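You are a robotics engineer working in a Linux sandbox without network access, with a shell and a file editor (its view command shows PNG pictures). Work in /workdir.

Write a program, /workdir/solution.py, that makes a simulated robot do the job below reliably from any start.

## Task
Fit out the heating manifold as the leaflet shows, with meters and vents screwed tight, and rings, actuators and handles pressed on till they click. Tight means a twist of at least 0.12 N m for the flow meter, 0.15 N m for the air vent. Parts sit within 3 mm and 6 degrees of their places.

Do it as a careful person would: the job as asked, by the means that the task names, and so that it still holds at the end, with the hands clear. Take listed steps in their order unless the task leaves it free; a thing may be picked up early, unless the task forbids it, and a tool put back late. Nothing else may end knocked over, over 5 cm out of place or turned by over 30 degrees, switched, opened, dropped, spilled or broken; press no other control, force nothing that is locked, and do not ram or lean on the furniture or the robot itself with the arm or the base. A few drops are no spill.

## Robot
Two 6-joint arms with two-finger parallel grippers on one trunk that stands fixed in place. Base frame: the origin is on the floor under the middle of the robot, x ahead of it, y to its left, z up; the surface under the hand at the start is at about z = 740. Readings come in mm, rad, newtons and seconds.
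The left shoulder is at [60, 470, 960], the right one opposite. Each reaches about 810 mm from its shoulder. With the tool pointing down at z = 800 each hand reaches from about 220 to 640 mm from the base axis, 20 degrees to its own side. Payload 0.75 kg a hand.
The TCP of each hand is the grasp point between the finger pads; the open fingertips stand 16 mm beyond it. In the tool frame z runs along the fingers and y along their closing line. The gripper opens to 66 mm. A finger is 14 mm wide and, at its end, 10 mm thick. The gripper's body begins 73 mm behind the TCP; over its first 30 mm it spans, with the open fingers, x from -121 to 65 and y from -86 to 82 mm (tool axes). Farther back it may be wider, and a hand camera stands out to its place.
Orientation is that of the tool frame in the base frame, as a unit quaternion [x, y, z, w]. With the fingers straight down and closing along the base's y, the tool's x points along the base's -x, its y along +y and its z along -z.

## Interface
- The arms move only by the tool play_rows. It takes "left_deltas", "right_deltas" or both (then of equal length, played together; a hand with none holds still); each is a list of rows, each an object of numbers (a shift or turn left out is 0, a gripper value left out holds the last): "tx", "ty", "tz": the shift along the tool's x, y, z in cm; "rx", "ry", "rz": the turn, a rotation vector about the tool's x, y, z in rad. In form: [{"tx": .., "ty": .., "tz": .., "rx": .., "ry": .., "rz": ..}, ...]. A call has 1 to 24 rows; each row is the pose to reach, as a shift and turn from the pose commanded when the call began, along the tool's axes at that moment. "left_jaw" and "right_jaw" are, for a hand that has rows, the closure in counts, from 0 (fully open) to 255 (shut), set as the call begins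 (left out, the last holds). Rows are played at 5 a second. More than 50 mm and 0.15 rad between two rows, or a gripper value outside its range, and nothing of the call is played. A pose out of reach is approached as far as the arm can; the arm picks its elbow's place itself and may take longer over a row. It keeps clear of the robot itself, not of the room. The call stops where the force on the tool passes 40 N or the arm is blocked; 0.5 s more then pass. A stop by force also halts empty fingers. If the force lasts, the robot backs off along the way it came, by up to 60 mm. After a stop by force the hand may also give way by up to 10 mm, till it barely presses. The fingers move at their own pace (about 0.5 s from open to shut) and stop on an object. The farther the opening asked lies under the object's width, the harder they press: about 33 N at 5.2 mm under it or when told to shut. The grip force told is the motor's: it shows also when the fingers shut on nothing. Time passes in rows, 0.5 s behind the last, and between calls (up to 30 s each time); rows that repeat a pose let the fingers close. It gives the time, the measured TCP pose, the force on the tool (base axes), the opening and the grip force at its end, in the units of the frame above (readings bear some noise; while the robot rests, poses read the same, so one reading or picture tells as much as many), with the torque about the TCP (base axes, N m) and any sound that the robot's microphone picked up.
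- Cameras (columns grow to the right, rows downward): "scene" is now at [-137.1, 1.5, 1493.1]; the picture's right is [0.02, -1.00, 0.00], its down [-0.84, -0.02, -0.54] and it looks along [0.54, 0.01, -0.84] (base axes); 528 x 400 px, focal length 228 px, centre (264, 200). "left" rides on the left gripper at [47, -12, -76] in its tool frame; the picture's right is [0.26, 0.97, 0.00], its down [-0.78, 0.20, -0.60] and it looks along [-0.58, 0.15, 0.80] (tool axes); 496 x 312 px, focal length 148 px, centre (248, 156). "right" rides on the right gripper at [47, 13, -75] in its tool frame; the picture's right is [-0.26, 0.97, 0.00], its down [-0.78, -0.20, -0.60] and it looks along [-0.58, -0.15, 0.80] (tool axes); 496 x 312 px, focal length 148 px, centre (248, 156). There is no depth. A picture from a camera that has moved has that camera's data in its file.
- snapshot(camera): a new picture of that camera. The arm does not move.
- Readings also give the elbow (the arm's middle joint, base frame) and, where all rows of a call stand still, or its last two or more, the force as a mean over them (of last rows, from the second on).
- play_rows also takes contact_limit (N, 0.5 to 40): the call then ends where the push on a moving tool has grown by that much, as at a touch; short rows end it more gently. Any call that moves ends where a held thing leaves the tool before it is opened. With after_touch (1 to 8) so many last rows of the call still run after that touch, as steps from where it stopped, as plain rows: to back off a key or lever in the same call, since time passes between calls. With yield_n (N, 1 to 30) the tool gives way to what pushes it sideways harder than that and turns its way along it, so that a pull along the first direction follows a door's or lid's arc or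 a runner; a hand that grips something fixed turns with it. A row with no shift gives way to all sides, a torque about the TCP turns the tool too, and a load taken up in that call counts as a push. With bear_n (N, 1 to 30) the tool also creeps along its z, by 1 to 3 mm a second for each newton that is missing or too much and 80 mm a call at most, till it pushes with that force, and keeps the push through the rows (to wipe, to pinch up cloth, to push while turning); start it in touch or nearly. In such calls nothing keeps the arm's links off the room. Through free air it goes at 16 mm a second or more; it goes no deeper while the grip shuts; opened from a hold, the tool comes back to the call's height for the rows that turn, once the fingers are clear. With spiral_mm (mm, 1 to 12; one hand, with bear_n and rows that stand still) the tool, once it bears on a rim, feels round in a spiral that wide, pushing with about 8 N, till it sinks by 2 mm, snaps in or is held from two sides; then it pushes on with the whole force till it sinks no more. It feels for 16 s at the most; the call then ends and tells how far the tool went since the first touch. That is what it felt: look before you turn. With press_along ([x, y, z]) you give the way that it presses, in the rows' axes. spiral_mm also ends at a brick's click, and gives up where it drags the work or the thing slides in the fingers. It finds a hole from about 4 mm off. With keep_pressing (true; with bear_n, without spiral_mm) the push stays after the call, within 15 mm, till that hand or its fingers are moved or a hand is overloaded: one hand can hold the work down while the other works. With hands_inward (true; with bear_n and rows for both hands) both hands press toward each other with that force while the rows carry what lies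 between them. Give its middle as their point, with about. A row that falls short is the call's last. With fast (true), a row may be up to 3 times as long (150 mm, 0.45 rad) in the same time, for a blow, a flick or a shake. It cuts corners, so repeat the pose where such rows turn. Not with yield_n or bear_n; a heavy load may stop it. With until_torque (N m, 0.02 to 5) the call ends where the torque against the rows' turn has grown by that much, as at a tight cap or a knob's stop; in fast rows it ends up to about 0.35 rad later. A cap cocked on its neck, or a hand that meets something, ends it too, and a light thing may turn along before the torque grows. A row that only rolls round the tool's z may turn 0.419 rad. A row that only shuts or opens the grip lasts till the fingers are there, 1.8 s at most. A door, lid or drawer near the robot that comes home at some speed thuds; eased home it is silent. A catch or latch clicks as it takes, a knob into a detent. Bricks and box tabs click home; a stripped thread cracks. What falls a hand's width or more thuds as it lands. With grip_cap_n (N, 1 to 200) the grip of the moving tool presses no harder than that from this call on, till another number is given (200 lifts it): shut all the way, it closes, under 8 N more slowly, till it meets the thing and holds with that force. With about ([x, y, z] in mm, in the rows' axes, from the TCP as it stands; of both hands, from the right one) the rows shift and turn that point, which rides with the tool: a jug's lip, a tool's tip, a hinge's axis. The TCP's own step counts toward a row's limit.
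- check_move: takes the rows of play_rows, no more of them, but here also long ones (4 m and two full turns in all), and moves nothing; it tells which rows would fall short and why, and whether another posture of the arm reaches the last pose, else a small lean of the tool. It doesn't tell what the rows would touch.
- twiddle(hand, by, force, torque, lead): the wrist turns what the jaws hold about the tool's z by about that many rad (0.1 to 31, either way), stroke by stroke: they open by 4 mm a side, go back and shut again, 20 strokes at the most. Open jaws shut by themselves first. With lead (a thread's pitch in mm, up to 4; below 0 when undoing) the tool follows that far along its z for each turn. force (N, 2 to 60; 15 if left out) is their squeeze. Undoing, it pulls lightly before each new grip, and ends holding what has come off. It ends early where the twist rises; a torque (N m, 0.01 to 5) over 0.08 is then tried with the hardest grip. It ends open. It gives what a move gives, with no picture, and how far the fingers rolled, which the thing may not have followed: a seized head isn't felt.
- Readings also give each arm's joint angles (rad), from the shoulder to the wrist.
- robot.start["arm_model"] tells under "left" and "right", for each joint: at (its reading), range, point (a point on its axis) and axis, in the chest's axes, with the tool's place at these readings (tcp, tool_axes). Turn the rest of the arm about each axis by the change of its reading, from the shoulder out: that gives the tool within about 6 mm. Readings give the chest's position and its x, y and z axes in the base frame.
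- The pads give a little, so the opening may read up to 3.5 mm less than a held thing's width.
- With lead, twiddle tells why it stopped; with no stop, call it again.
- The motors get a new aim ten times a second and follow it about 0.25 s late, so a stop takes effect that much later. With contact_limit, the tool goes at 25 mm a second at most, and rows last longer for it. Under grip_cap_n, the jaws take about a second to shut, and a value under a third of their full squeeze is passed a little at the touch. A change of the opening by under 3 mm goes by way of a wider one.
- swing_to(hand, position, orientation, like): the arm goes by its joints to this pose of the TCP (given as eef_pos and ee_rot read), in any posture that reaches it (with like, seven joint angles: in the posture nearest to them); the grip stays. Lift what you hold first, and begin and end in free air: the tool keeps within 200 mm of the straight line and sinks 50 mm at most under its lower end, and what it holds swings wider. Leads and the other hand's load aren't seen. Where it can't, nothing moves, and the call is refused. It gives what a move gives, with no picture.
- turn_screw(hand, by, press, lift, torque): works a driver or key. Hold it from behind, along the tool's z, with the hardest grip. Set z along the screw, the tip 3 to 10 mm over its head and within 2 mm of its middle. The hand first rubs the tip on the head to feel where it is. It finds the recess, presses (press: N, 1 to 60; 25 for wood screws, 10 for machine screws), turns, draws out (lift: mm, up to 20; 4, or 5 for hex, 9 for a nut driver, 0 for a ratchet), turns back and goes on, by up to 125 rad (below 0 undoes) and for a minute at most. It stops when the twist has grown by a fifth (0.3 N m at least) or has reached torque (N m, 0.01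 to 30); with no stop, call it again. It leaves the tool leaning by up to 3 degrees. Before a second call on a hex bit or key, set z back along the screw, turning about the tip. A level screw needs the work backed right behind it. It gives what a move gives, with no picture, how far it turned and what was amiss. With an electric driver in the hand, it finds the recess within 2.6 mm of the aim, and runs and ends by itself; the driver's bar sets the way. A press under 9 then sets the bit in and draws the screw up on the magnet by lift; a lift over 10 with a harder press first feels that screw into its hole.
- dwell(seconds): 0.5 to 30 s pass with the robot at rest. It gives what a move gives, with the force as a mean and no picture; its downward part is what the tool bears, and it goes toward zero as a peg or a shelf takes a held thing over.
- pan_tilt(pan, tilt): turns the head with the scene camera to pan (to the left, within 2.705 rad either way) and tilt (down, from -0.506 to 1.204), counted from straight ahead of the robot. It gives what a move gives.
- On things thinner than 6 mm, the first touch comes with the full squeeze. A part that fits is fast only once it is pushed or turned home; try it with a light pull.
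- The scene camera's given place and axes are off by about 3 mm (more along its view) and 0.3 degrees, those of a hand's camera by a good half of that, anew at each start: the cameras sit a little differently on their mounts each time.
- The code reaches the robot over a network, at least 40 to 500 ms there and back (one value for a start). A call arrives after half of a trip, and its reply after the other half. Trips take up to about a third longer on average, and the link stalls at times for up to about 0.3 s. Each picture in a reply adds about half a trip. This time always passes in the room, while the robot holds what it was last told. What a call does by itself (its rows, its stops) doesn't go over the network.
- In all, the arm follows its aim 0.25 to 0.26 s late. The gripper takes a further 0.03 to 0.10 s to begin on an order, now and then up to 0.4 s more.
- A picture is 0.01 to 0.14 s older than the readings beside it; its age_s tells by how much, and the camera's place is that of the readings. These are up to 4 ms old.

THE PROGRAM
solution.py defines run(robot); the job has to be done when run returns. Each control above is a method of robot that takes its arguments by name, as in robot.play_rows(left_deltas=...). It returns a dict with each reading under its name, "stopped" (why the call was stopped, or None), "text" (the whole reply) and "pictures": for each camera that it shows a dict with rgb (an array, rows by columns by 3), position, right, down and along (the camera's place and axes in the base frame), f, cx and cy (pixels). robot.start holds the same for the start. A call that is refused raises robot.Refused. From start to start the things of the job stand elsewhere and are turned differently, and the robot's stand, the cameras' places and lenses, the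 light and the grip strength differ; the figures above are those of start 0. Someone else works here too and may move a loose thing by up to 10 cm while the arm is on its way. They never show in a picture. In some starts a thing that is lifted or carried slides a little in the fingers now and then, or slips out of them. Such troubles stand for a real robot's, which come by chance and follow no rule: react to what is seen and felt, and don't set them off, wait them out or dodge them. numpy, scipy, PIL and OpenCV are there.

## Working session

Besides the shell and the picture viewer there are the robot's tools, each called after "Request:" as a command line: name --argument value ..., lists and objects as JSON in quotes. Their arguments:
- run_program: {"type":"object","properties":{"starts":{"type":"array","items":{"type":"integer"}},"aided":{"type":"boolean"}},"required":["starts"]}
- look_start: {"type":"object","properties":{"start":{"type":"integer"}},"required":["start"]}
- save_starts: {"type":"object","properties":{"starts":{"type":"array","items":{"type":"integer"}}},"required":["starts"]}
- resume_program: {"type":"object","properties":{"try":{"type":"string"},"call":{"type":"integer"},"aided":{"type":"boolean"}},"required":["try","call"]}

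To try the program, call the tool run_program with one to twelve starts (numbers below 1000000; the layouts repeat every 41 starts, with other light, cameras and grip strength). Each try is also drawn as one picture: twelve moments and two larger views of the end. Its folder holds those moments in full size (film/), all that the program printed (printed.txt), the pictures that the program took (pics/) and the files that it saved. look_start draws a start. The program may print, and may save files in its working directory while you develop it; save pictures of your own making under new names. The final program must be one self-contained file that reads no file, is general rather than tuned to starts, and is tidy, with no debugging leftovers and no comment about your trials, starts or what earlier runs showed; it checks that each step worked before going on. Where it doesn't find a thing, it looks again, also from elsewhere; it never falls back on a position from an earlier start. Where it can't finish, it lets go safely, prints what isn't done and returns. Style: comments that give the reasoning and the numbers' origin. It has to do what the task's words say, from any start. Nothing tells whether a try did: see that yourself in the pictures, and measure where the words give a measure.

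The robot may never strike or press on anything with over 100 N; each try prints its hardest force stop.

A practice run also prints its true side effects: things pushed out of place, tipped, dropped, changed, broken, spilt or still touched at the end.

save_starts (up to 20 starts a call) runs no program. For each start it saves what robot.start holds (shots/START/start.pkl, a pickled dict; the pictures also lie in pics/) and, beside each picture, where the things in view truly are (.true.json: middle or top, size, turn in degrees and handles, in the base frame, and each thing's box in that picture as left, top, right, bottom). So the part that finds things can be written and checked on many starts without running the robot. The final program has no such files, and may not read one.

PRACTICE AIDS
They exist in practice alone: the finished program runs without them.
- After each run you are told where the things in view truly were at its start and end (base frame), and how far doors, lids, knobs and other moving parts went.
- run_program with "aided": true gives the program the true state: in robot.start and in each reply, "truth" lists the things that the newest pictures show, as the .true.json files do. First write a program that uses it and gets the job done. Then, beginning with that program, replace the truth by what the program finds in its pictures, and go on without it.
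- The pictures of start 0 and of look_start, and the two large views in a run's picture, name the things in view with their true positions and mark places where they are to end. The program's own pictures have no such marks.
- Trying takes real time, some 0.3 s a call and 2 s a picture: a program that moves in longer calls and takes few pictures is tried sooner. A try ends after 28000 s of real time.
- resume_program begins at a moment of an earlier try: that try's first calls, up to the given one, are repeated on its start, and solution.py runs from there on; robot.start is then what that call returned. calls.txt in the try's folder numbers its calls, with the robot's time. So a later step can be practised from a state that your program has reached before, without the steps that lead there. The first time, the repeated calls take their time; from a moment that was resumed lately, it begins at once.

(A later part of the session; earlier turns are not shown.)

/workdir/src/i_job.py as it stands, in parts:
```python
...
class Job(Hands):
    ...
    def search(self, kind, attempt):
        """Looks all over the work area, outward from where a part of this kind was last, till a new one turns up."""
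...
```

```bash
cd /workdir; cat src/a_base.py src/b_arm.py
```

```text
import base64
import itertools
import zlib

import cv2
import numpy as np
from scipy.optimize import least_squares
from scipy.spatial.transform import Rotation

# Lengths are in mm, angles in rad, forces in N, all in the base frame.
TABLE_Z = 740.0
EX, EY, EZ = np.eye(3)
DEG = np.pi / 180


class Trouble(Exception):
    """A step did not work out; whoever catches this looks again and tries anew."""


def note(*words):
    """Reports progress."""
    print(*words)


# ---------------------------------------------------------------- geometry

def unit(v):
    v = np.asarray(v, float)
    return v / np.maximum(np.linalg.norm(v, axis=-1, keepdims=True), 1e-12)


def norm(v):
    return np.linalg.norm(v, axis=-1)


def turn(rotvec):
    """Rotation matrices from rotation vectors."""
    return Rotation.from_rotvec(rotvec).as_matrix()


def rotvec(matrix):
    return Rotation.from_matrix(matrix).as_rotvec()


def angle(a, b):
    """The angle between two directions."""
    return np.arctan2(norm(np.cross(a, b)), np.sum(np.multiply(a, b), -1))


def swing(a, b):
    """The least rotation that takes direction a to direction b."""
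    axis = np.cross(a, b)
    return turn(unit(axis if norm(axis) > 1e-9 else square_to(a)) * angle(a, b))


def square_to(a):
    """Some direction at right angles to a."""
    return unit(np.cross(a, EX if abs(a[0]) < 0.7 else EY))


def heading(azimuth):
    return np.stack([np.cos(azimuth), np.sin(azimuth), np.zeros_like(azimuth)], -1)


def pose(position=0.0, rotation=np.eye(3)):
    """4 x 4 poses from positions and rotation matrices; either may be a stack."""
    position, rotation = np.asarray(position, float), np.asarray(rotation)
    t = np.zeros(np.broadcast_shapes(position.shape[:-1], rotation.shape[:-2]) + (4, 4))
    t[..., :3, :3], t[..., :3, 3], t[..., 3, 3] = rotation, position, 1
    return t


def inverse(t):
    back = np.swapaxes(t[..., :3, :3], -1, -2)
    return pose(-(back @ t[..., :3, 3:])[..., 0], back)


def apply(t, points):
    return np.asarray(points) @ np.swapaxes(t[..., :3, :3], -1, -2) + t[..., None, :3, 3]


def shifted(t, shift):
    return pose(t[..., :3, 3] + shift, t[..., :3, :3])


def tool_pose(position, along, closing):
    """The pose of a tool whose fingers point along one direction and close along the other."""
    z, y = np.broadcast_arrays(unit(along), closing)
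    x = unit(np.cross(y, z))
    return pose(position, np.stack([x, np.cross(z, x), z], -1))


def pointing_down(position, yaw=0.0, lean=(0.0, 0.0)):
    """Fingers down, the hand's camera looking toward yaw; lean tips the fingers toward x and y."""
    t = tool_pose(position, -EZ, heading(yaw + np.pi / 2))
    return pose(position, turn([lean[1], -lean[0], 0]) @ t[:3, :3])


def between(a, b, fractions):
    """Poses on the straight way from pose a to pose b."""
    s = np.asarray(fractions, float)[:, None]
    return pose(a[:3, 3] + s * (b[:3, 3] - a[:3, 3]),
                a[:3, :3] @ turn(s * rotvec(a[:3, :3].T @ b[:3, :3])))


def apart(a, b):
    """Distance and angle between poses."""
    trace = np.sum(a[..., :3, :3] * b[..., :3, :3], (-1, -2))
    return norm(a[..., :3, 3] - b[..., :3, 3]), np.arccos(np.clip((trace - 1) / 2, -1, 1))
from a_base import *  # DEV

# ---------------------------------------------------------------- the arms

# Link lengths, read off robot.start["arm_model"].
UPPER_ARM = np.array([60.0, 0.0, 300.0])
FOREARM = 300.0
WRIST_TO_TCP = 199.7
MOVING_JOINTS = [0, 1, 3, 4, 5, 6]     # the third of the seven readings is always 0
JOINT_LOW = np.array([-2.9, -1.7, 0.30, -2.9, -1.75, -3.02])      # a little inside the given ranges
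JOINT_HIGH = np.array([2.9, 1.2, 3.0, 2.9, 2.15, 3.02])

# Measured with free moves all over the table: a joint ends SAG rad per N m of gravity torque past
# its command, and STICTION rad short of it in the direction in which it last moved.
SAG = np.array([0.0, 3.2, 2.5, 15.0, 12.0, 0.0]) * 1e-3
STICTION = np.array([3.3, 12.0, 8.0, 3.0, 2.0, 6.0]) * 1e-3

FULL_OPENING = 66.0
FINGER_TIP = 16.0                      # along the tool's z
PALM = -73.0

# Spread of an arm's unknowns from start to start: joint zeros (rad), tilt of its foot (rad),
# shift of its foot (mm), shift (mm) and turn (rad) of its camera on the mount.
CALIBRATION_SPREAD = np.array([0.02] * 3 + [0.035] * 3 + [0.01] * 2 + [1.5] * 3 + [1.5] * 3 + [0.004] * 3)


def finger_half_width(z):
    """A finger at the tool's z: 14 wide and 10 thick at its tip, and growing toward its root."""
    return np.minimum(7 + 0.36 * (FINGER_TIP - z), 29)


def finger_thickness(z):
    return np.clip(3 + 0.45 * (FINGER_TIP - z), 10, 28)


def spin(axis, angles):
    """Rotation matrices about the y axis (1) or the z axis (2)."""
    c, s = np.cos(angles), np.sin(angles)
    i, j = (2, 0) if axis == 1 else (0, 1)
    r = np.zeros(np.shape(angles) + (3, 3))
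    r[..., axis, axis], r[..., i, i], r[..., j, j], r[..., j, i], r[..., i, j] = 1, c, c, s, -s
    return r


class Kinematics:
    """One arm's geometry: as the robot reckons it ("nominal") and as it truly is."""

    def __init__(self, side, shoulder, mount):
        self.sign = 1.0 if side == "right" else -1.0     # the left arm's roll joints are mirrored
        self.shoulder = np.asarray(shoulder, float)
        self.mount = mount                               # the camera's given pose in the tool frame
        self.calibrate(np.zeros(len(CALIBRATION_SPREAD)))

    def calibrate(self, unknowns):
        self.unknowns = unknowns
        self.zeros = unknowns[:6]
        tilt = turn([*unknowns[6:8], 0])
        self.foot = pose(self.shoulder + unknowns[8:11] - tilt @ self.shoulder, tilt)
        self.true_mount = pose(self.mount[:3, 3] + unknowns[11:14], turn(unknowns[14:17]) @ self.mount[:3, :3])

    def links(self, q):
        """Nominal elbow, wrist and tool pose."""
        q = np.asarray(q)
        upper = spin(2, self.sign * q[..., 0]) @ spin(1, q[..., 1])
        elbow = self.shoulder + upper @ UPPER_ARM
        fore = upper @ spin(1, q[..., 2])
        wrist = elbow + FOREARM * fore[..., 2]
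        tool = fore @ spin(2, self.sign * q[..., 3]) @ spin(1, q[..., 4]) @ spin(2, self.sign * q[..., 5])
        return elbow, wrist, pose(wrist + WRIST_TO_TCP * tool[..., 2], tool)

    def nominal(self, q):
        return self.links(q)[2]

    def nominal_joints(self, t):
        """Joint angles (elbow up, wrist bent down) for nominal poses; NaN out of reach."""
        w = t[..., :3, 3] - WRIST_TO_TCP * t[..., :3, 2] - self.shoulder
        upper, crook = norm(UPPER_ARM), np.arctan2(UPPER_ARM[0], UPPER_ARM[2])
        cosine = (np.sum(w * w, -1) - upper ** 2 - FOREARM ** 2) / (2 * upper * FOREARM)
        bend = np.arccos(np.where(np.abs(cosine) <= 1, cosine, np.nan))
        waist = np.arctan2(w[..., 1], w[..., 0])
        shoulder = (np.arctan2(norm(w[..., :2]), w[..., 2]) - crook
                    - np.arctan2(FOREARM * np.sin(bend), upper + FOREARM * np.cos(bend)))
        m = np.swapaxes(spin(2, waist) @ spin(1, shoulder + bend + crook), -1, -2) @ t[..., :3, :3]
        return np.stack([self.sign * waist, shoulder, bend + crook,
                         self.sign * np.arctan2(m[..., 1, 2], m[..., 0, 2]),
                         np.arccos(np.clip(m[..., 2, 2], -1, 1)),
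                         self.sign * np.arctan2(m[..., 2, 1], -m[..., 2, 0])], -1)

    def true(self, q):
        """Where the tool truly is at these readings."""
        return self.foot @ self.nominal(q + self.zeros)

    def joints(self, t):
        """The readings at which the tool truly has these poses."""
        return self.nominal_joints(inverse(self.foot) @ t) - self.zeros

    def reaches(self, t):
        """Whether poses lie in the joints' ranges, away from the wrist's straight (singular) posture."""
        q = self.joints(t)
        return np.all((q >= JOINT_LOW) & (q <= JOINT_HIGH), -1) & (q[..., 4] > 0.25)

    def camera(self, q):
        """Where the hand's camera truly is at these readings."""
        return self.true(q) @ self.true_mount

    def sharpen(self, q, t, angle_spread=6e-4):
        """Joint readings are coarse (steps of 1.5 mrad); the nominal pose t read with them (to 0.1 mm) refines them."""
        poses = self.nominal(q + np.vstack([np.zeros(6), 1e-5 * np.eye(6)]))
        misses = np.hstack([(poses[:, :3, 3] - t[:3, 3]) / 0.1, rotvec(poses[:, :3, :3] @ t[:3, :3].T) / angle_spread])
        slope = (misses[1:] - misses[0]) / 1e-5
        return q - np.linalg.solve(slope @ slope.T + np.eye(6) / 6e-4 ** 2, slope @ misses[0])

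    def sag(self, q):
        """How far gravity pulls the joints past their commands (link masses of about 0.8, 0.5, 0.9 kg)."""
        elbow, wrist, tool = self.links(q)
        hand = wrist + 80 * tool[..., :3, 2]
        upper, fore = self.shoulder + 0.7 * (elbow - self.shoulder), elbow + 0.43 * (wrist - elbow)
        pitch = heading(self.sign * np.asarray(q)[..., 0] + np.pi / 2)
        roll = unit(wrist - elbow)

        def torque(axis, pivot, *masses):
            return sum(np.sum(np.cross(at - pivot, -9.81e-3 * kg * EZ) * axis, -1) for kg, at in masses)

        shoulder = torque(pitch, self.shoulder, (0.8, upper), (0.5, fore), (0.9, hand))
        return SAG * np.stack([0 * shoulder, shoulder, torque(pitch, elbow, (0.5, fore), (0.9, hand)),
                               torque(self.sign * roll, wrist, (0.9, hand)),
                               torque(unit(np.cross(roll, tool[..., :3, 2])), wrist, (0.9, hand)), 0 * shoulder], -1)


def given_camera(picture):
    axes = np.array([picture["right"], picture["down"], picture["along"]]).T
    return pose(picture["position"], Rotation.from_matrix(axes).as_matrix())


def given_tool(reply, side):
    return pose(reply[side + "_eef_pos"], Rotation.from_quat(reply[side + "_ee_rot"]).as_matrix())


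class View:
    """A hand camera's picture with the readings that place it."""

    def __init__(self, arm, picture):
        self.arm, self.opening, self.load = arm, arm.opening, arm.load
        self.rgb = np.asarray(picture["rgb"])
        self.f = picture["f"]
        self.centre = np.array([picture["cx"], picture["cy"]]) - 0.5     # pixel centres lie at whole numbers
        self.q = arm.sharpen(arm.q, given_camera(picture) @ inverse(arm.mount), 1e-4)
        self.place()

    def place(self):
        self.camera = self.arm.camera(self.q)
        self.tool = self.arm.true(self.q)
        self.eye = self.camera[:3, 3]

    def project(self, points):
        """Pixels and depths of points."""
        local = (np.asarray(points) - self.eye) @ self.camera[:3, :3]
        depth = local[..., 2]
        return local[..., :2] / np.maximum(depth, 1e-3)[..., None] * self.f + self.centre, depth

    def rays(self, pixels):
        xy = (np.asarray(pixels) - self.centre) / self.f
        return unit(np.concatenate([xy, np.ones_like(xy[..., :1])], -1) @ self.camera[:3, :3].T)

    def shows(self, point, within):
        pixel, depth = self.project(point)
        return depth > 0 and norm(point - self.eye) < within and np.all(np.abs(pixel - self.centre) < self.centre - 5)

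    def hides(self, point):
        """Whether a finger, or what the fingers hold, is in front of a point."""
        sight = apply(inverse(self.tool), self.eye + np.arange(20, 150, 5)[:, None] * unit(point - self.eye))
        x, y, z = np.abs(sight[:, 0]), np.abs(sight[:, 1]) - self.opening / 2, sight[:, 2]
        if np.any((z < FINGER_TIP + 3) & (x < finger_half_width(z) + 3) & (y > -3) & (y < finger_thickness(z) + 3)):
            return True
        return self.load is not None and self.load.kind.contains(apply(inverse(self.load.pose), sight), 3).any()


class Arm(Kinematics):
    """Moves one arm to true poses, making up for its sag and friction."""

    def __init__(self, robot, side):
        chest = np.array(robot.start["chest position"]).round()
        super().__init__(side, chest + robot.start["arm_model"][side]["point"][1],
                         inverse(given_tool(robot.start, side)) @ given_camera(robot.start["pictures"][side]))
        self.robot, self.side = robot, side
        self.jaw, self.load, self.clicked = 0, None, False
        self.read(robot.start)
        self.forget_command()

    def read(self, reply):
        self.reply = reply
        self.listen(reply)
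        self.opening = reply[self.side + "_width"]
        self.force = np.array(reply[self.side + "_ft_force"])
        self.moment = np.array(reply[self.side + "_moment"])
        self.q = self.sharpen(np.array(reply[self.side + "_joint angles"])[MOVING_JOINTS], given_tool(reply, self.side))
        return reply

    def listen(self, reply):
        self.clicked |= any(sound in reply["text"].partition("heard")[2] for sound in ("snap", "click"))

    @property
    def tool(self):
        return self.true(self.q)

    def forget_command(self):
        """After a stop the command is unknown; take the one that would hold the arm where it is."""
        self.command = self.q - self.sag(self.q)
        self.command_known = False

    def look(self):
        reply = self.robot.snapshot(camera=self.side)
        self.listen(reply)
        return View(self, reply["pictures"][self.side])

    def restate_command(self):
        """Rows count from the last command, so an unknown one is first replaced by the only absolute order there is."""
        if self.command_known:
            return
        t = self.nominal(self.command)
        self.read(self.robot.swing_to(hand=self.side, position=t[:3, 3].tolist(),
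                                      orientation=Rotation.from_matrix(t[:3, :3]).as_quat().tolist(),
                                      like=np.insert(self.command, 2, 0).tolist()))
        self.command_known = not self.reply["stopped"]

    def rows(self, commands, pace=0.13, **options):
        """Plays joint commands, in rows of at most 45 mm and pace rad; returns why it was stopped, or None."""
        commands = np.vstack([self.command, commands])
        distances, rotations = apart(self.nominal(commands[:-1]), self.nominal(commands[1:]))
        counts = np.maximum(distances / 45, rotations / pace).astype(int) + 1
        commands = np.vstack([np.linspace(a, b, count + 1)[1:] for a, b, count in zip(commands, commands[1:], counts)])
        per_call = min(24, int(3 / pace))     # a call's whole turn stays under half a turn
        for first in range(0, len(commands), per_call):
            batch = commands[first:first + per_call]
            rows = [dict(zip(("tx", "ty", "tz", "rx", "ry", "rz"), (*(t[:3, 3] / 10).tolist(), *rotvec(t[:3, :3]).tolist())))
                    for t in inverse(self.nominal(self.command)) @ self.nominal(batch)]
            self.read(self.robot.play_rows(**{self.side + "_deltas": rows, self.side + "_jaw": self.jaw}, **options))
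            self.command = batch[-1]
            if self.reply["stopped"] or "bear_n" in options:
                self.forget_command()
                break
        return self.reply["stopped"]

    def follow(self, path, **options):
        """Takes the joints through a path of readings; returns why it was stopped, or None."""
        self.restate_command()
        path = np.asarray(path)
        lead = STICTION * np.tanh(np.diff(np.vstack([self.q, path]), axis=0) / 0.001)
        commands = path - self.sag(path) + lead
        # The arm creeps on for most of a second; the last command is held, so that readings and pictures show it at rest.
        return self.rows(np.vstack([commands, commands[-1], commands[-1]]), **options)

    def line(self, goal, step=25.0):
        """Joint readings on the straight way to a pose, at most step mm and 0.1 rad apart."""
        distance, rotation = apart(self.tool, goal)
        count = max(1, int(np.ceil(max(distance / step, rotation / 0.1))))
        path = self.joints(between(self.tool, goal, np.arange(1, count + 1) / count))
        if not np.all(np.abs(np.diff(np.vstack([self.q, path]), axis=0)) < 0.6):
            raise Trouble("a pose is out of reach")
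        return path

    def move(self, goal, step=25.0, **options):
        return self.follow(self.line(goal, step), **options)

    def settle(self, goal, along, tolerance=0.6):
        """Nudges the sticking joints until the tool is this close to a line through the goal."""
        q, last = self.line(goal)[-1], np.zeros(6)
        self.restate_command()
        for _ in range(5):
            miss = self.tool[:3, 3] - goal[:3, 3]
            if norm(np.cross(miss, along)) < tolerance and abs(miss @ along) < 1.2 and apart(self.tool, goal)[1] < 0.012:
                return
            if norm(self.force) > 17:      # more than friction explains: it bears on something
                return
            # A joint that has to start or turn back needs a lead for its friction; one that fell short just some more.
            short = np.where(np.abs(q - self.q) > 0.0012, q - self.q, 0)
            aim = np.where((short * last > 0) | (short == 0), self.command + 0.7 * short,
                           q - self.sag(q) + 0.9 * STICTION * np.sign(short))
            last = short
            if self.rows([aim] * 3):
                raise Trouble("a nudge was stopped: %s" % self.reply["stopped"])

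    def roll(self, by, pace, **options):
        """Turns the tool about its z and leaves the other joints' commands alone; returns how far it went."""
        self.restate_command()
        before = self.q[5]
        self.rows(self.command + by * self.sign * np.eye(6)[5], pace, **options)
        return (self.q[5] - before) * self.sign

    def stay(self, count=1, **options):
        return self.rows(np.tile(self.command, (count, 1)), **options)

    def aim_jaws(self, opening):
        """Sets the opening that the fingers take during the next rows."""
        self.jaw = int(round(np.clip(255 * (1 - opening / FULL_OPENING), 0, 255)))

    def grip(self, opening):
        self.aim_jaws(opening)
        self.stay()
```

```bash
cd /workdir; cat src/e_net.py; cat dev.py
```

```text
from d_kit import *  # DEV

# ---------------------------------------------------------------- finding things in a picture
#
# Two small convolutional nets, trained on pictures of the kit, do the seeing: the finder proposes
# where things are, and the refiner corrects a guessed pose from a cut-out around it.

class Net:
    """A layer (weights, biases) folds square cells into one; (weights, biases, weights) is a residual block."""

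    def __init__(self, layers):
        self.layers = layers

    def __call__(self, pictures, conditions):
        x = pictures.astype(np.float32) * np.float32(4 / 255) - np.float32(1.8)
        for weights, biases, *back in self.layers:
            count, rows, columns, depth = x.shape
            side = round((len(weights) / depth) ** 0.5)
            if back:
                padded = np.pad(x, ((0, 0), (side // 2,) * 2, (side // 2,) * 2, (0, 0)))
                cells = np.lib.stride_tricks.sliding_window_view(padded, (side, side), (1, 2)).transpose(0, 1, 2, 4, 5, 3)
            else:
                cells = x.reshape(count, rows // side, side, columns // side, side, depth).swapaxes(2, 3)
            y = (cells.reshape(-1, len(weights)) @ weights).reshape(*cells.shape[:3], -1)
            y += (conditions.astype(np.float32) @ biases)[:, None, None]
            x = x + (np.maximum(y, 0).reshape(-1, y.shape[3]) @ back[0]).reshape(x.shape) if back else y
        return x


def chart_rays(points, distance):
    """Rays (in the chart's axes) through points of a stereographic chart, given in pixels from its middle.

    This projection keeps shapes, so a part looks alike anywhere in the wide picture; things at
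    the given distance get one pixel a millimetre.
    """
    p = points / (2 * distance)
    stretch = 1 + p[..., :1] ** 2 + p[..., 1:] ** 2
    return np.concatenate([2 * p, 2 - stretch], -1) / stretch


def chart(view, axes, distance, points):
    """The picture redrawn at these points of a chart about the ray axes[:, 2]."""
    rays = chart_rays(points, np.float32(distance)) @ (axes.T @ view.camera[:3, :3]).astype(np.float32)
    source = rays[..., :2] / np.maximum(rays[..., 2:], 0.05) * np.float32(view.f) + view.centre.astype(np.float32)
    return cv2.remap(view.rgb, source, None, cv2.INTER_LINEAR)


def pixel_grid(corner, size):
    return np.dstack(np.meshgrid(*(np.arange(n, dtype=np.float32) + np.float32(c) for c, n in zip(corner, size))))


def is_winged(mark):
    return (mark == BLUE_HANDLE.index) | (mark == RED_HANDLE.index)


class Sighting:
    """A pose of a thing of class mark. weight and axis_weight are the inverse covariances of middle and axis."""

    def __init__(self, mark, middle, axis=EZ, wing=EY, spread=10.0, axis_spread=1.0):
        self.mark, self.middle, self.axis, self.wing = mark, middle, axis, wing
        self.weight, self.axis_weight = np.eye(3) / spread ** 2, np.eye(3) / axis_spread ** 2
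        self.evidence = -3.0     # the finder's log odds for it
        self.seen = 0.0          # how sure the refiner is that the thing is there
        self.blur = 0.0          # how unsure it is of the pose, for choosing between two readings


class Eyes:
    # Pixels a millimetre in the refiner's cut-out, so that each class about fills it.
    ZOOM = np.array([0.76, 1.6, 1.5, 0.88, 0.8, 1.15, 1.02, 1.02, 1.25, 1.3, 1.5, 1.5, 1.0, 1.0, 1.3, 0.6, 0.7])
    CUT_OUT = pixel_grid((-31.5, -31.5), (64, 64))
    CONE = 55 * DEG      # the finder looks this far from straight down

    def __init__(self):
        self.finder, self.refiner = map(Net, unpack_nets())

    def propose(self, view):
        """Rough poses of whatever the picture shows."""
        axes, distance = np.diag([1.0, -1.0, -1.0]), 1.1 * (view.eye[2] - TABLE_Z - 35)
        rays = view.rays(pixel_grid((0, 0), np.array(view.rgb.shape[1::-1]) // 8 + 1) * 8).reshape(-1, 3) @ axes
        rays = rays[rays[:, 2] > np.cos(self.CONE)]
        if len(rays) < 100:
            return []
        points = 2 * distance * rays[:, :2] / (1 + rays[:, 2:])
        points = pixel_grid(points.min(0), (np.ptp(points, axis=0) // 8 + 2) * 8)
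        out = self.finder(chart(view, axes, distance, points)[None], np.ones((1, 1)))[0]
        # For each cell of 8 x 8 pixels and each class: evidence, shift, scale, axis, doubled wing angle.
        out = out.reshape(*out.shape[:2], CLASSES, 9)
        evidence = np.ascontiguousarray(out[..., 0])
        found = []
        for row, column, mark in np.argwhere((evidence > -1.5) & (evidence == cv2.dilate(evidence, np.ones((3, 3))))):
            o = out[row, column, mark].astype(float)
            ray = chart_rays(points[8 * row, 8 * column] + 3.5 + 8 * o[1:3], distance)
            local, half = axes @ swing(EZ, ray), np.arctan2(o[8], o[7]) / 2
            wing, sight = local @ heading(half), axes @ ray
            found.append(Sighting(mark, view.eye + sight * distance * 2 / (1 + ray[2]) * np.exp(-o[3] / 5),
                                  unit(local @ o[4:7]), unit(wing - sight * wing[2] / sight[2])))
            found[-1].evidence = o[0]
        return found

    def refine(self, view, guesses, rounds=2):
        """Corrected sightings, one for each guess."""
        for _ in range(rounds):
            guesses = [better for first in range(0, len(guesses), 8) for better in self.correct(view, guesses[first:first + 8])]
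        return guesses

    def correct(self, view, guesses):
        """One round. Each cut-out is turned so that the guessed axis points up, and is also read mirrored."""
        pictures, conditions, charts = [], [], []
        for guess in guesses:
            ray, distance, mark = unit(guess.middle - view.eye), norm(guess.middle - view.eye), guess.mark
            axis = -guess.axis if mark == RING.index and guess.axis @ ray > 0 else guess.axis
            down = unit((np.cross(ray, guess.wing) if is_winged(mark) else ray * (axis @ ray) - axis) + 1e-6 * square_to(ray))
            down = -down if down @ axis > 0 else down
            axes = np.column_stack([np.cross(down, ray), down, ray])
            picture = chart(view, axes, distance * self.ZOOM[mark], self.CUT_OUT)
            a, w = axis @ axes, guess.wing @ axes * is_winged(mark)
            w = -w if w[0] < 0 else w
            for mirror in (1, -1):
                condition = np.zeros(3 * CLASSES + 4)
                condition[mark:3 * CLASSES:CLASSES] = 1, a[1], a[2]
                condition[-4:] = mirror * a[0], w[0], mirror * w[2], 100 / distance - 0.6
                pictures.append(picture[:, ::mirror])
                conditions.append(condition)
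            charts.append((axes, distance, a, w))
        out = self.refiner(np.array(pictures), np.array(conditions)).reshape(len(guesses), 2, -1).astype(float)
        # Outputs: evidence, shift (in 4 pixels), log range (in 1/12), change of axis and of wing
        # (in 1/4), and the log spreads of shift, range, axis across the ray and axis along it.
        out[:, 1, [1, 4, 8, 9]] *= -1
        better = []
        for guess, (axes, distance, a, w), o in zip(guesses, charts, out.mean(1)):
            zoom, mark = self.ZOOM[guess.mark], guess.mark
            distance_now = distance * np.exp(np.clip(o[3] / 12, -0.3, 0.3))
            s = Sighting(mark, view.eye + axes @ chart_rays(4 * o[1:3], distance * zoom) * distance_now, guess.axis)
            if not PORT <= mark <= PACK:
                s.axis = unit(axes @ (a + o[4:7] / 4))
            if is_winged(mark):
                s.wing = unit(axes @ (w + o[7:10] / 4))
            # The calibration leaves 0.3 mm and 0.15 degrees, on top of what the net expects of itself.
            spread = np.exp(np.clip(o[10:] - 1.5, -5, 2))
            across = np.hypot(3 * spread[0] / zoom, 0.3 + 0.0025 * distance)
            s.weight = axes / np.array([across, across, distance * np.hypot(spread[1] / 9, 0.012)]) ** 2 @ axes.T
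            s.axis_weight = axes / np.hypot(spread[[2, 2, 3]] / 4, 0.02) ** 2 @ axes.T
            s.evidence, s.seen, s.blur = guess.evidence, 1 / (1 + np.exp(-np.clip(o[0], -20, 20))), o[10:].sum()
            better.append(s)
        return better


def unpack_nets():  # DEV
    import pickle, os  # DEV
    return [pickle.load(open('/workdir/ml/' + n, 'rb')) for n in os.environ.get('NETS', 'D.pkl,F.pkl').split(',')]  # DEV
import sys; sys.path.insert(0,'/workdir/src')
import pickle,time,os
from c_calib import *
np.set_printoptions(linewidth=220,suppress=True,precision=2)
def log(*a):
    with open('log.txt','a') as f: print(*a,file=f)
def extra(r): return ' '.join(l for l in r['text'].split('\n') if not l.startswith(('left_','right_','left j','right j','clock','chest','head','truth')))[:400]
class Rec:
    """logs calls"""
    def __init__(s,robot): s._r=robot; s.start=robot.start; s.Refused=robot.Refused; s.n=0; s.truth=robot.start.get('truth'); s.last=robot.start
    def __getattr__(s,k):
        f=getattr(s._r,k)
        def g(**kw):
            r=f(**kw); s.n+=1
            if 'truth' in r: s.truth=r['truth']
            if 'clock' in r: s.last=r
            with open('calls.log','a') as fl:
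                o={a:(len(b) if a.endswith('deltas') else b) for a,b in kw.items() if a not in('position','orientation','like')}
                print(s.n,r.get('clock'),k,o,*((r['left_width'],r['right_width'],r['left_eef_pos'],r['right_eef_pos'],r['left_ft_force'],r['right_ft_force'],extra(r)) if 'clock' in r else ()),file=fl)
            return r
        return g
def park(arm):
    arm.swing(arm.joints(pointing_down([330,-500*arm.sign,1060])))
def survey_poses(arm,n,seed=0,z=(940,1000)):
    rng=np.random.default_rng(seed); out=[]
    while len(out)<n:
        p=np.array([rng.uniform(300,600),rng.uniform(-450,100) if arm.sign>0 else rng.uniform(-50,400),rng.uniform(*z)])
        az=np.arctan2(p[1]-arm.shoulder[1],p[0]-60); t=rng.uniform(0,.45); a=rng.uniform(0,2*np.pi)
        T=pointing_down(p,az+rng.uniform(-2.3,2.3),(t*np.cos(a),t*np.sin(a)))
        if arm.reaches(T): out.append(T)
    q=arm.joints(np.array(out)); return q[np.argsort(q[:,5])]
def startup(robot,n=16,dwell=True):
    arms=[Arm(robot,'left'),Arm(robot,'right')]; V=[]
    park(arms[1])
    for a in arms:
        for q in survey_poses(a,n):
            a.swing(q)
            if dwell: a.read(robot.dwell(seconds=0.5))
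            V.append(a.look())
        park(a)
    t=time.time(); log('calib',calibrate(arms,V),time.time()-t,[a.unknowns/CALIBRATION_SPREAD for a in arms])
    return arms,V
def vdict(v,**k): return dict(rgb=v.rgb,camera=v.camera,tool=v.tool,f=v.f,side=v.arm.side,opening=v.opening,q=v.q,**k)
class PV(View):
    load=None
    def __init__(s,d): s.__dict__.update(d); s.eye=s.camera[:3,3]; s.centre=np.array([247.5,155.5])
def save_cal(arms,name='cal.pkl'): pickle.dump([(a.shoulder,a.mount,a.unknowns) for a in arms],open(name,'wb'))
def load_cal(robot,name):
    arms=[]
    for side,(sh,m,u) in zip(('left','right'),pickle.load(open(name,'rb'))):
        a=Arm.__new__(Arm); Kinematics.__init__(a,side,sh,m); a.calibrate(u); a.robot,a.side,a.jaw,a.load,a.clicked=robot,side,0,None,False; a.read(robot.start); a.forget_command(); arms.append(a)
    return arms

def _swing(self,q):
    self.command=q-self.sag(q)+STICTION*np.tanh((q-self.q)/0.01); self.command_known=False; self.restate_command()
Arm.swing=_swing
```

```bash
cd /workdir; cat lg.py; for r in runs/027_*; do tail -n 1 $r/log.txt | cut -c1-150; done; cat > t53.py <<'E'
import glob,re,sys
kind=sys.argv[1]
for f in sorted(glob.glob('runs/02[4-7]_*/log.txt')):
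    cur=None; out=[]
    for l in open(f):
        m=re.search(r'\] (.*?) on the (\w+) bar at (-?\d+): the (\w+) arm',l)
        if m: cur=m.group(1); arm=m.group(4)
        if cur!=kind: continue
        m=re.search(r'\[(\d+) .*\]\s+(over|stage \d+|spiral|push \d+) left (-?[\d.]+) F \[(.*?)\] w ([\d.]+) slid \[(.*?)\] ([\d.]+)(?: true-est \[(.*?)\] tilt ([\d.]+) (\d+))?',l)
        if m:
            F=[float(x) for x in m.group(4).split()]; ax=0 if kind=='inlet cap' else 2
            if m.group(2)=='over': out.append('\n%s %s %s sl[%s] %s t%s |'%(f[5:8]+f[14:17],m.group(1),arm[0],' '.join(m.group(6).split()),m.group(7),m.group(9)))
            out.append(' %s:%s F%d t%s'%(m.group(2)[:2]+m.group(2)[6:],m.group(3),max(F,key=abs),m.group(9) and round(float(m.group(9)))))
        if 'stuck' in l: out.append(' STUCK')
        if "doesn't sit" in l: out.append(' NOSIT')
    print(''.join(out),end='')
E
python t53.py insert; python t53.py 'valve insert' | cut -c1-170
```

```text
"""summary of runs: python lg.py 027"""
import sys,glob,re
for d in sorted(glob.glob('/workdir/runs/%s*'%sys.argv[1])):
    try: L=open(d+'/log.txt').read().split('\n')
    except FileNotFoundError: continue
    print('==',d.split('/')[-1],'done',sum('] DONE' in l for l in L),'picks',sum('goes for' in l for l in L))
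    last=None;n=0
    for l in L:
        b=l.partition('] ')[2] if l.startswith('[') else l
        if not l or b.startswith(('  ','twist','DONE','calibration','board ')) or 'goes for' in b: continue
        if b==last: n+=1; continue
        if n: print('      x',n+1)
        last=b;n=0; print('  ',re.sub(r' t\d+ c\d+\]',']',l)[:170] if 'END' not in l else l[:170])
[1020 p226 t2302 c86] END real 2141 s; not done: ['valve insert on the blue bar at -50', 'actuator on the blue bar at 50']
[776 p140 t1272 c63] END real 1355 s; not done: ['valve insert on the blue bar at -50', 'actuator on the blue bar at 50']
[2270 p545 t5109 c218] END real 3937 s; not done: ['valve insert on the blue bar at -50', 'actuator on the blue bar at 50']
[1406 p209 t2620 c89] END real 2792 s; not done: []
[949 p198 t1973 c85] END real 1951 s; not done: ['valve insert on the blue bar at 50', 'valve insert on the blue bar at 0']
[1604 p239 t2938 c136] END real 3088 s; not done: ['inlet cap on the blue bar at -187']
[1921 p494 t3960 c150] END real 3376 s; not done: ['actuator on the blue bar at -50', 'air vent on the red bar at 100']
[1513 p229 t2960 c137] END real 3106 s; not done: []

027126 589 r sl[-0.7 0.3] 0.6 t0 | ov:17.8 F-2 t0 st7:6.6 F2 t0 st0:-0.1 F3 t0
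027126 644 r sl[-0.6 0.3] 0.2 t0 | ov:18.7 F-3 t0 st7:6.1 F1 t0 st0:-0.1 F2 t0
027127 550 r sl[-0.5 0.9] 0.2 t0 | ov:19.4 F-3 t0 st7:6.5 F1 t0 st0:-0.5 F6 t0
027127 649 r sl[-1. 0.3] 1.0 t1 | ov:19.5 F-2 t1 st7:7.1 F1 t1 st0:-0.2 F7 t1
027128 550 r sl[-1.2 0.5] 1.5 t1 | ov:19.4 F-2 t1 st7:11.3 F12 t7 sp:-2.2 F5 t1
027128 630 r sl[-5. 6.6] 6.5 t7 | ov:18.5 F-2 t7 st7:6.0 F6 t6 st0:5.3 F16 t6 NOSIT
027128 1202 r sl[-0.9 0.6] 0.6 t30 | ov:21.5 F14 t30 st7:19.5 F22 t31 sp:0.9 F5 t28 NOSIT
027128 1258 r sl[-0.9 0.6] 0.6 t1 | ov:19.1 F3 t1 st7:7.5 F3 t0 st0:-0.3 F2 t1
027129 579 r sl[-0.9 0.6] 1.1 t1 | ov:19.0 F-2 t1 st7:10.9 F12 t9 sp:1.8 F2 t10
027129 668 r sl[-1. 0.5] 0.4 t1 | ov:18.2 F-2 t1 st7:7.3 F2 t0 st0:0.3 F1 t0
027129 789 r sl[-0.7 -0.1] 0.1 t2 | ov:18.7 F1 t2 st7:7.2 F2 t2 st0:-0.5 F1 t2
027130 598 r sl[-0.6 0.1] 0.1 t0 | ov:17.2 F2 t0 st7:10.2 F12 t10 st0:5.6 F15 t24 sp:3.5 F8 t24 NOSIT
027130 641 r sl[-2.7 0.1] 3.7 t12 | ov:18.9 F2 t12 st7:7.6 F5 t12 st0:4.6 F14 t22 NOSIT
027130 708 r sl[-1.4 -0.2] 0.2 t4 | ov:26.1 F20 t4 st7:18.4 F23 t43 sp:19.7 F6 t71 STUCK
027130 741 r sl[-0.8 -0.3] 2.4 t15 | ov:24.3 F16 t15 st7:8.6 F16 t42 st0:0.4 F-15 t41 NOSIT
027130 816 r sl[-1. -0.2] 1.8 t19 | ov:23.5 F17 t19 st7:8.1 F15 t41 st0:0.5 F19 t40 NOSIT
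027131 597 r sl[-0.4 0.6] 0.3 t1 | ov:18.1 F-2 t1 st7:11.7 F9 t4 sp:-0.6 F3 t8
027131 657 r sl[-0.9 0.3] 0.1 t0 | ov:18.6 F1 t0 st7:7.2 F2 t0 st0:-0.6 F6 t0
027131 705 r sl[-0.9 0.2] 0.2 t0 | ov:18.6 F-1 t0 st7:8.0 F2 t0 st0:0.2 F1 t0
027132 522 r sl[-0.8 0.4] 0.9 t1 | ov:18.4 F3 t1 st7:8.3 F3 t3 st0:0.7 F3 t3
027132 582 r sl[-0.9 0.1] 0.5 t0 | ov:18.6 F3 t0 st7:8.1 F2 t0 st0:0.7 F2 t0
027132 636 r sl[-1.1 0.6] 0.0 t0 | ov:17.9 F-2 t0 st7:8.2 F2 t0 st0:0.5 F1 t0
027133 671 r sl[-1.2 -0.1] 0.1 t1 | ov:18.1 F-2 t1 st7:6.8 F1 t0 st0:0.3 F6 t0
027133 749 r sl[-0. 0.5] 0.5 t1 | ov:18.2 F3 t1 st7:6.3 F1 t0 st0:-0.3 F4 t0
027133 794 r sl[-0.6 0.1] 0.7 t1 | ov:18.2 F3 t1 st7:7.1 F2 t1 st0:0.1 F4 t1
```

```bash
cd /workdir; grep -H "slipped out" runs/02[0-7]_*/log.txt | cut -c6-120; python t53.py 'inlet cap' | cut -c1-190; echo; python t53.py 'thermometer' | cut -c1-170
```

```text
027_start127/log.txt:[569 p84 t963 c50] the valve insert slipped out
027_start129/log.txt:[830 p129 t1520 c65] the actuator slipped out
027_start131/log.txt:[152 p40 t301 c33] the flow meter slipped out
027_start131/log.txt:[1348 p185 t2420 c109] the inlet cap slipped out
027_start131/log.txt:[1373 p188 t2465 c111] the inlet cap slipped out
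027_start133/log.txt:[870 p136 t1673 c84] the actuator slipped out
027_start133/log.txt:[1163 p167 t2222 c99] the thermometer slipped out

027129 1310 l sl[0.6 0.4] 0.9 t89 | ov:21.2 F-3 t89 st10:12.3 F-3 t89 st0:0.8 F-4 t89 pu:-0.7 F10 t90
027129 1345 l sl[1.5 1.2] 14.1 t104 | ov:21.7 F-2 t104 st10:18.8 F11 t103 sp:9.0 F2 t110 STUCK
027129 1382 l sl[0.5 0.4] 1.9 t88 | ov:20.7 F1 t88 st10:14.8 F10 t88 sp:-0.6 F4 t90 pu:-0.7 F13 t90
027131 1483 r sl[0.8 -0.5] 3.7 t88 | ov:19.6 F4 t88 st10:17.1 F6 t87 sp:0.4 F-1 t90 pu:0.4 F10 t90
027131 1533 r sl[0.6 0.2] 2.8 t92 | ov:19.6 F3 t92 st10:16.6 F8 t93 sp:15.3 F8 t90 STUCK
027131 1546 r sl[1.2 -0.9] 8.7 t93 | ov:21.8 F1 t93 st10:16.4 F8 t93 sp:14.4 F13 t90 STUCK
027133 1404 l sl[-0.7 -0.7] 0.8 t89 | ov:20.9 F2 t89 st10:16.4 F8 t89 sp:15.1 F10 t91 STUCK
027133 1416 l sl[-0.7 -1.1] 5.2 t89 | ov:21.7 F-5 t89 st10:12.1 F5 t89 st0:3.7 F12 t100 sp:-6.7 F2 t91 pu:-7.0 F7 t91
027133 1487 l sl[0.1 -0.2] 1.3 t89 | ov:21.9 F-1 t89 st10:11.0 F-4 t89 st0:0.4 F6 t88 pu:-1.2 F11 t90


027129 1172 r sl[-0. -0.] 0.2 t0 | ov:26.0 F0 t0 st15:15.2 F-1 t0 st0:-0.4 F2 t0
027129 1196 l sl[-0.8 0.] 0.7 t1 | ov:26.8 F-6 t1 st15:19.1 F-1 t1 sp:-0.7 F-7 t0
027131 1140 r sl[-0.8 0.1] 0.2 t1 | ov:26.5 F-2 t1 st15:19.2 F6 t1 sp:0.7 F-1 t0
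027131 1190 r sl[-0.9 -0.2] 0.0 t1 | ov:27.1 F2 t1 st15:14.8 F0 t0 st0:0.6 F4 t0
027133 1224 r sl[0.7 0.2] 0.3 t1 | ov:25.9 F-3 t1 st15:16.3 F1 t0 st0:0.6 F1 t0
027133 1289 l sl[-0.4 -0.2] 5.0 t5 | ov:24.9 F-2 t5 st15:23.1 F4 t5 sp:1.9 F2 t0
```

```bash
cd /workdir/ml; cat fine.py; cat build.py; ls sets* 2>/dev/null | head -80 | tr '\n' ' '
```

```text
"""the net that corrects a guessed pose"""
from common import *
ZOOM=np.array([.76,1.6,1.5,.88,.8,1.15,1.02,1.02,1.25,1.3,1.5,1.5,1.0,1.0,1.3,.6,.7]); N=64; NK=17
SPEC=((4,32,48,2,9),(2,56,64,2,9),(2,48,96,1,9),(4,144,192,2,1),(1,14,0,0,1)); NCOND=NK*3+4
CW=np.array([1.3,1,1.3,.9,1.2,1.4,1.,1.,1.3,.5,.9,1.,1.2,.5,.07,.04,.4])
def cross(a,b): return a[:,[1,2,0]]*b[:,[2,0,1]]-a[:,[2,0,1]]*b[:,[1,2,0]]
def dot(a,b): return (a*b).sum(1,keepdims=True)
def rot(a,r): t=np.sqrt(dot(r,r))+1e-9; k=r/t; return a*np.cos(t)+cross(k,a)*np.sin(t)+k*dot(k,a)*(1-np.cos(t))
def canon(k,eye,c,a,w,flip):
    """chart axes (n,3,3 columns), distance and condition"""
    z=unit(c-eye); rg=norm(c-eye); hd=((k==6)|(k==7))[:,None]
    a=np.where((k==1)[:,None]&(dot(a,z)>0),-a,a); y=np.where(hd,cross(z,w),-(a-z*dot(a,z))); y=unit(y+1e-6*cross(z,np.array([[.3,.5,.8]]))); y=np.where(dot(y,a)>0,-y,y); x=cross(y,z)*flip[:,None]
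    w=np.where(dot(w,x)<0,-w,w); A=np.stack([x,y,z],2); la=np.einsum('ni,nij->nj',a,A); lw=np.einsum('ni,nij->nj',w,A)*hd
    cond=np.zeros((len(k),NCOND),F32); i=np.arange(len(k)); cond[i,k]=1; cond[i,NK+k]=la[:,1]; cond[i,2*NK+k]=la[:,2]; cond[:,-4]=la[:,0]; cond[:,-3]=lw[:,0]; cond[:,-2]=lw[:,2]; cond[:,-1]=100/rg-.6
    return A,rg*ZOOM[k],cond,la,lw
def weights(rows,rg):
    k=rows[:,0].astype(int); return CW[k]*(rows[:,10]>.35)*(rg<450)*np.where(rg>300,.25,1)*np.where((rg<125)&(k<9),3.5,1)*np.where(rows[:,11]>1.5,rows[:,11]**.6,1)*((k>8)|(rows[:,4]==rows[:,4])|(rows[:,7]==rows[:,7]))
def samples(r,rgb,rng,n,aug=True,level=None):
    rows=r['rows'].astype(float); eye=r['camera'][:3,3]; d=rows[:,1:4]-eye; RG=norm(d); w=weights(rows,RG)
    if w.sum()==0: return []
    n=min(n,int(w.sum()*1.2)+2); i=rng.choice(len(w),n,p=w/w.sum()); k=rows[i,0].astype(int); c=rows[i,1:4]; a=rows[i,4:7]; l=rows[i,7:10]; rg=RG[i]; z=unit(d[i]); hd=(k==6)|(k==7)
    a=np.where((k==1)[:,None],l,a); a=np.where(((k>8)&(k<16))[:,None],EZ,a); a=np.where(((k==12)|(k==13))[:,None],r.get('bar',-EY),a); w=np.where(hd[:,None],l,EX)
    u=rng.random(n) if level is None else np.full(n,level); lv=(u>.5).astype(int)+(u>.82); land=(k>8)&(k<16)
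    e=rng.normal(size=(n,3))*(np.array([1.1,2.6,4.5])[lv]/np.minimum(ZOOM[k],1.2))[:,None]; e+=np.nan_to_num(a)*(rng.normal(size=n)*7*(lv==2)*(k<9)*(rng.random(n)<.5))[:,None]; c0=eye+unit(c+e-eye)*(rg*np.exp(rng.normal(size=n)*np.array([.02,.05,.09])[lv]))[:,None]
    t=rng.normal(size=(n,3))*np.where(land,.03,np.array([.055,.17,.42])[lv])[:,None]; wild=(u>.93)&~land&(k<16); t[wild]=unit(t[wild])*rng.uniform(.5,3.14,(wild.sum(),1)); t=np.where((wild&hd)[:,None],w*rng.uniform(-3.14,3.14,(n,1))+.25*t/3,t); a0,w0=rot(a,t),rot(w,t)
    seen=np.ones(n); H=r.get('hard',()); neg=np.flatnonzero(rng.random(n)<((.26 if len(H) else .11) if level is None else 0))
    for j in neg:
        if len(H) and rng.random()<.65:
            p=np.exp(np.minimum(H[:,10],2)*.5)*np.where(H[:,0]>14,.25,1); h=H[rng.choice(len(H),p=p/p.sum())].astype(float); k[j]=int(h[0]); c0[j]=h[1:4]+rng.normal(size=3)*2.5
            if norm(c0[j]-eye)<330 and rng.random()<.3 and h[3]<860: c0[j]=eye+(c0[j]-eye)*np.exp(rng.normal(0,.1))
            a0[j]=unit(h[4:7]+rng.normal(size=3)*.15) if k[j]!=15 else EZ; w0[j]=unit(h[7:10]+rng.normal(size=3)*.1); seen[j]=-1 if k[j]>14 and not(-520<(c0[j]-r['board'])[1]<330 and r['leaf']) else 0; continue
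        m=rng.random(); k[j]=kk=rng.integers(NK) if m<.8 else k[j]
        if m>.4: zz=unit(np.r_[(rng.uniform([0,0],[496,312])-[247.5,155.5])/r['f'],1])@r['camera'][:3,:3].T if m<.8 else unit(z[j]+rng.normal(size=3)*22/rg[j]); c0[j]=eye+zz*(np.clip((eye[2]-rng.uniform(750,860))/max(-zz[2],.3),80,450) if m<.8 and m>.45 else rng.uniform(75,110) if m<.45 else rg[j])
        same=(rows[:,0]==kk)&(rows[:,10]>.05); zz=unit(c0[j]-eye); bad=same.any() and (norm(d[same]-(d[same]@zz)[:,None]*zz)<14/min(ZOOM[kk],1)).any()
        b=c0[j]-r['board']; seen[j]=-1 if bad or (kk>14 and not(-520<b[1]<400 and r['leaf'])) else 0; a0[j]=EZ if rng.random()<.5 or 8<kk<16 else unit(rng.normal(size=3)); w0[j]=unit(np.cross(a0[j],rng.normal(size=3)))
    A,dist,cond,la,lw=canon(k,eye,c0,a0,w0,rng.choice([-1,1],n)); loc=lambda v:np.einsum('ni,nij->nj',v,A); l=loc(z); ta,tw=loc(a),loc(w)
    ta=np.where((k==1)[:,None]&(dot(ta,la)<0),-ta,ta); tw=np.where(dot(tw,lw)<0,-tw,tw); T=np.zeros((n,13),F32); T[:,0]=seen; T[:,1:3]=2*dist[:,None]*l[:,:2]/np.maximum(1+l[:,2:],.01)/4; T[:,3]=np.log(rg/norm(c0-eye))*12; T[:,4:7]=(ta-la)*4; T[:,7:10]=(tw-lw)*4*hd[:,None]
    T[:,10]=k; T[:,11]=np.where(k>8,2,rows[i,11]!=float(F32(1.001))); T[:,12]=rg
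    return [(colour(chart_image(rgb,r['camera'],r['f'],A[j],dist[j],N),rng,aug),cond[j],T[j]) for j in range(n) if seen[j]>=0]
# outputs: 0 seen, 1:3 shift (4 px), 3 log range (1/12), 4:7 axis (1/4), 7:10 wing (1/4), 10:14 log spreads (shift, range, axis across, axis along)
GROUPS=((slice(1,3),.06,1.),(slice(3,4),.04,.8),(slice(4,6),.03,.8),(slice(6,7),.04,.6))
def loss(o,T,S):
    o=o.reshape(len(T),-1); g=np.zeros_like(o); seen=T[:,0]; p=1/(1+np.exp(-np.clip(o[:,0],-20,20))); g[:,0]=(p-seen)*np.where(seen>0,1,3)*3; k=T[:,10]; part=((k<9)|(k==16))*seen; e=o[:,:10]-T[:,:10]; E=[]
    S['fn']+=((p<.5)*seen).sum(); S['fp']+=((p>.5)*(1-seen)).sum(); S['pos']+=seen.sum(); S['neg']+=(1-seen).sum()+1e-9
    for j,(sl,fl,w) in enumerate(GROUPS):
        m=(seen if j<2 else part)*np.where(k>13,.4,1); d=np.sqrt((e[:,sl]**2).sum(1)+(fl*.5)**2); sg=np.exp(np.clip(o[:,10+j]-1.5,-6,2)); wt=m*w/(sg+fl)**.7; g[:,sl]=e[:,sl]*(wt/d)[:,None]; g[:,10+j]=m*np.clip(1-d/sg,-3,1)*.35; E.append(d)
        if j==2: d=np.sqrt((e[:,7:10]**2).sum(1)+.0004); g[:,7:10]=e[:,7:10]*(wt*((k==6)|(k==7))/d)[:,None]
    S.setdefault('E',[]).append(np.c_[T[:,10:13],E[0]*4/ZOOM[k.astype(int)],E[1]/12*100,E[2]/4*57,E[3]/4*57][seen>0])
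    return g.reshape(len(T),1,1,-1)
def fmt(S):
    E=np.vstack(S['E']); o='fn %.3f fp %.3f'%(S['fn']/S['pos'],S['fp']/S['neg'])
    for tag,m in(('R',E[:,1]==1),('S',(E[:,1]==0)&(E[:,2]>125)),('H',(E[:,1]==0)&(E[:,2]<125)),('HR',(E[:,1]==1)&(E[:,2]<125)),('M',(E[:,1]==2)&(E[:,0]<14))): o+=' |%s %.2f %.1f%%'%(tag,*np.median(E[m,3:5],0))+(' %.1f %.1f'%tuple(np.median(E[m,5:],0)) if tag!='M' else '')
    return o
def batch(b): return (np.stack([c[j] for c in b]) for j in range(3))
if __name__=='__main__':
    A=args(batch=64,every=1000); R,Rv=sets(A.val); pw=np.array([(A.runw if r['at'][0][0]=='R' else 1.)*(1.5 if r['real'] else 1) for r in R]); pw/=pw.sum(); rng=np.random.default_rng(0); val=[]
    for r in [Rv[i] for i in rng.integers(len(Rv),size=400)]: val+=[(np.round((c[0]+1.8)*255/4).astype('u1'),*c[1:]) for c in samples(r,load(r),rng,5,False,.6)]
    def make_step(rng):
        buf=[]; order=[]
        def one(P,G,S):
            for _ in range(A.batch//16):
                while len(buf)<500:
                    if not order: order.extend(rng.choice(len(R),2000,p=pw))
                    r=R[order.pop()]; buf.extend(samples(r,load(r),rng,12))
                b=[]
                for j in rng.integers(480,size=16): buf[j],buf[-1]=buf[-1],buf[j]; b.append(buf.pop())
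                x,c,T=batch(b); keep=[]; net.backward(P,keep,c,loss(net.forward(P,x,c,keep),T,S),G)
        return one
    def report(P,S):
        Sv=defaultdict(float); Sv['neg']=1
        for j in range(0,len(val),16): x,c,T=batch(val[j:j+16]); loss(net.forward(P,colour(x,0,False),c),T,Sv)
        return fmt(S)+'  VAL '+fmt(Sv)[18:]
    print(len(R),'pictures'); fit(A,pickle.load(open(A.init,'rb')) if A.init else net.init(SPEC,NCOND,rng),make_step,report)
"""training sets from the labels of real.py: python build.py names..."""
from gen import *
import real
from e_net import Eyes
E=real.E
def ml(k,P): return P@pose(np.zeros(3),turn(np.pi/2*EZ)) if k in(6,7) else P
SITES=seats()
def hard(v,rows):
    out=[]
    for s in E.propose(v):
        if s.mark in(9,10,11,12,13,14): continue
        same=rows[(rows[:,0]==s.mark)]; z=unit(s.middle-v.eye); d=same[:,1:4]-v.eye
        if not(len(same) and (norm(d-(d@z)[:,None]*z)<(22 if s.mark<9 else 60)).any()): out.append([s.mark,*s.middle,*s.axis,*s.wing,s.evidence])
    return np.array(out,F32).reshape(-1,11)
def make(name):
    V=real.get(name)[0]; A=pickle.load(open('/workdir/data/L%s.pkl'%name,'rb')); rng=np.random.default_rng(int(time.time())); G=A['G']; B=A['B']@pose([0,0,-740]); out=[]; seen=[]; full=name.isdigit(); nh=0
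    for v,l in zip(V,A['views']):
        v.camera,v.tool=l['camera'],l['tool']; v.eye=v.camera[:3,3]; F=l['M']; solids=[]; used=set(); weak=[]
        # a run that went round in circles shows the same again and again
        key=(v.camera,len(l['parts']),l['hand'] is not None)
        if sum(a[1:]==key[1:] and apart(a[0],key[0])[0]<12 and apart(a[0],key[0])[1]<.12 for a in seen)>=(2 if l['hand'] else 1): continue
        seen.append(key)
        for k,P,f in l['parts']+([l['hand']] if l['hand'] else []):
            P=ml(k,P); held=l['hand'] is not None and P is not None and norm(P[:3,3]-l['hand'][1][:3,3])<1e-6; m=apply(inverse(F),P[None,:3,3])[0]
            sat=[site for kk,site,c in SITES if kk==k and norm((m-c)[:2])<(12 if k==8 else 7) and -4<m[2]-c[2]<9 and not held]; used|=set(sat)
            odd=f==2 and not sat and (abs(P[2,2])<.99 or P[2,2]<0)
            a=lab(k,P[:3,3],P,f==2,w=.251 if f==0 else 3. if held else 2. if odd else 1.); solids.append((k,P,a))
        for t in A['other']:
            if 'pack' in t['name']: solids.append((None,None,lab(K['pack'],apply(G,[t['centre']])[0])))
            else:
                a=t['yaw']*DEG; e,b=heading(np.array(a)),heading(np.array(a+np.pi/2))
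                for sg in(-1,1): solids.append((None,None,lab(K['corner'],apply(G,[np.array(t['centre'])*[1,1,0]+e*210*sg-b*96.5+740*EZ])[0],arrow=G[:3,:3]@e*-sg,w=.3)))
        for key,x,y in SLEEVES:
            L=size(key)[0]; solids.append((key,B@pose([x,y,754+L/2]),lab(K['sleeve'],apply(B,[[x,y,754+L]])[0])))
        for key,P,a in man_things(F): solids.append((key,P,a and lab(a[0],a[1],site=a[2])))
        D,L=scene_depth(v,B,solids); rows=finish(v,D,L,used); H=hard(v,rows); nh+=len(H)
        def rec(rgb,rows,real_):
            rows[rows[:,11]==F32(.251),10]=np.minimum(rows[rows[:,11]==F32(.251),10],.2); r=record(v,rgb,rows,B); r.update(bar=F[:3,0],hard=H if real_ else H[:0],real=real_,leaf=any('leaflet' in t['name'] for t in A['other'])); out.append(r)
        rec(v.rgb,rows,True)
        near=v.tag=='near'
        for r in range((3 if near else 2) if full else 1): rec(*compose(v,D,L,B,F,solids,rng,hand=full,used=used),False)
        if full and near and v.opening<56 and abs(v.opening-45)>2:
            for r in range(5): rec(*compose(v,D,L,B,F,solids,rng,count=2*(r%2),mount=r%2),False)
        del v._rgb,v.soft
    store(('S' if full else 'R')+name,out); return len(V),len(out),nh
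if __name__=='__main__':
    for s in sys.argv[1:]: t=time.time(); print(s,make(s),round(time.time()-t),flush=True)
```

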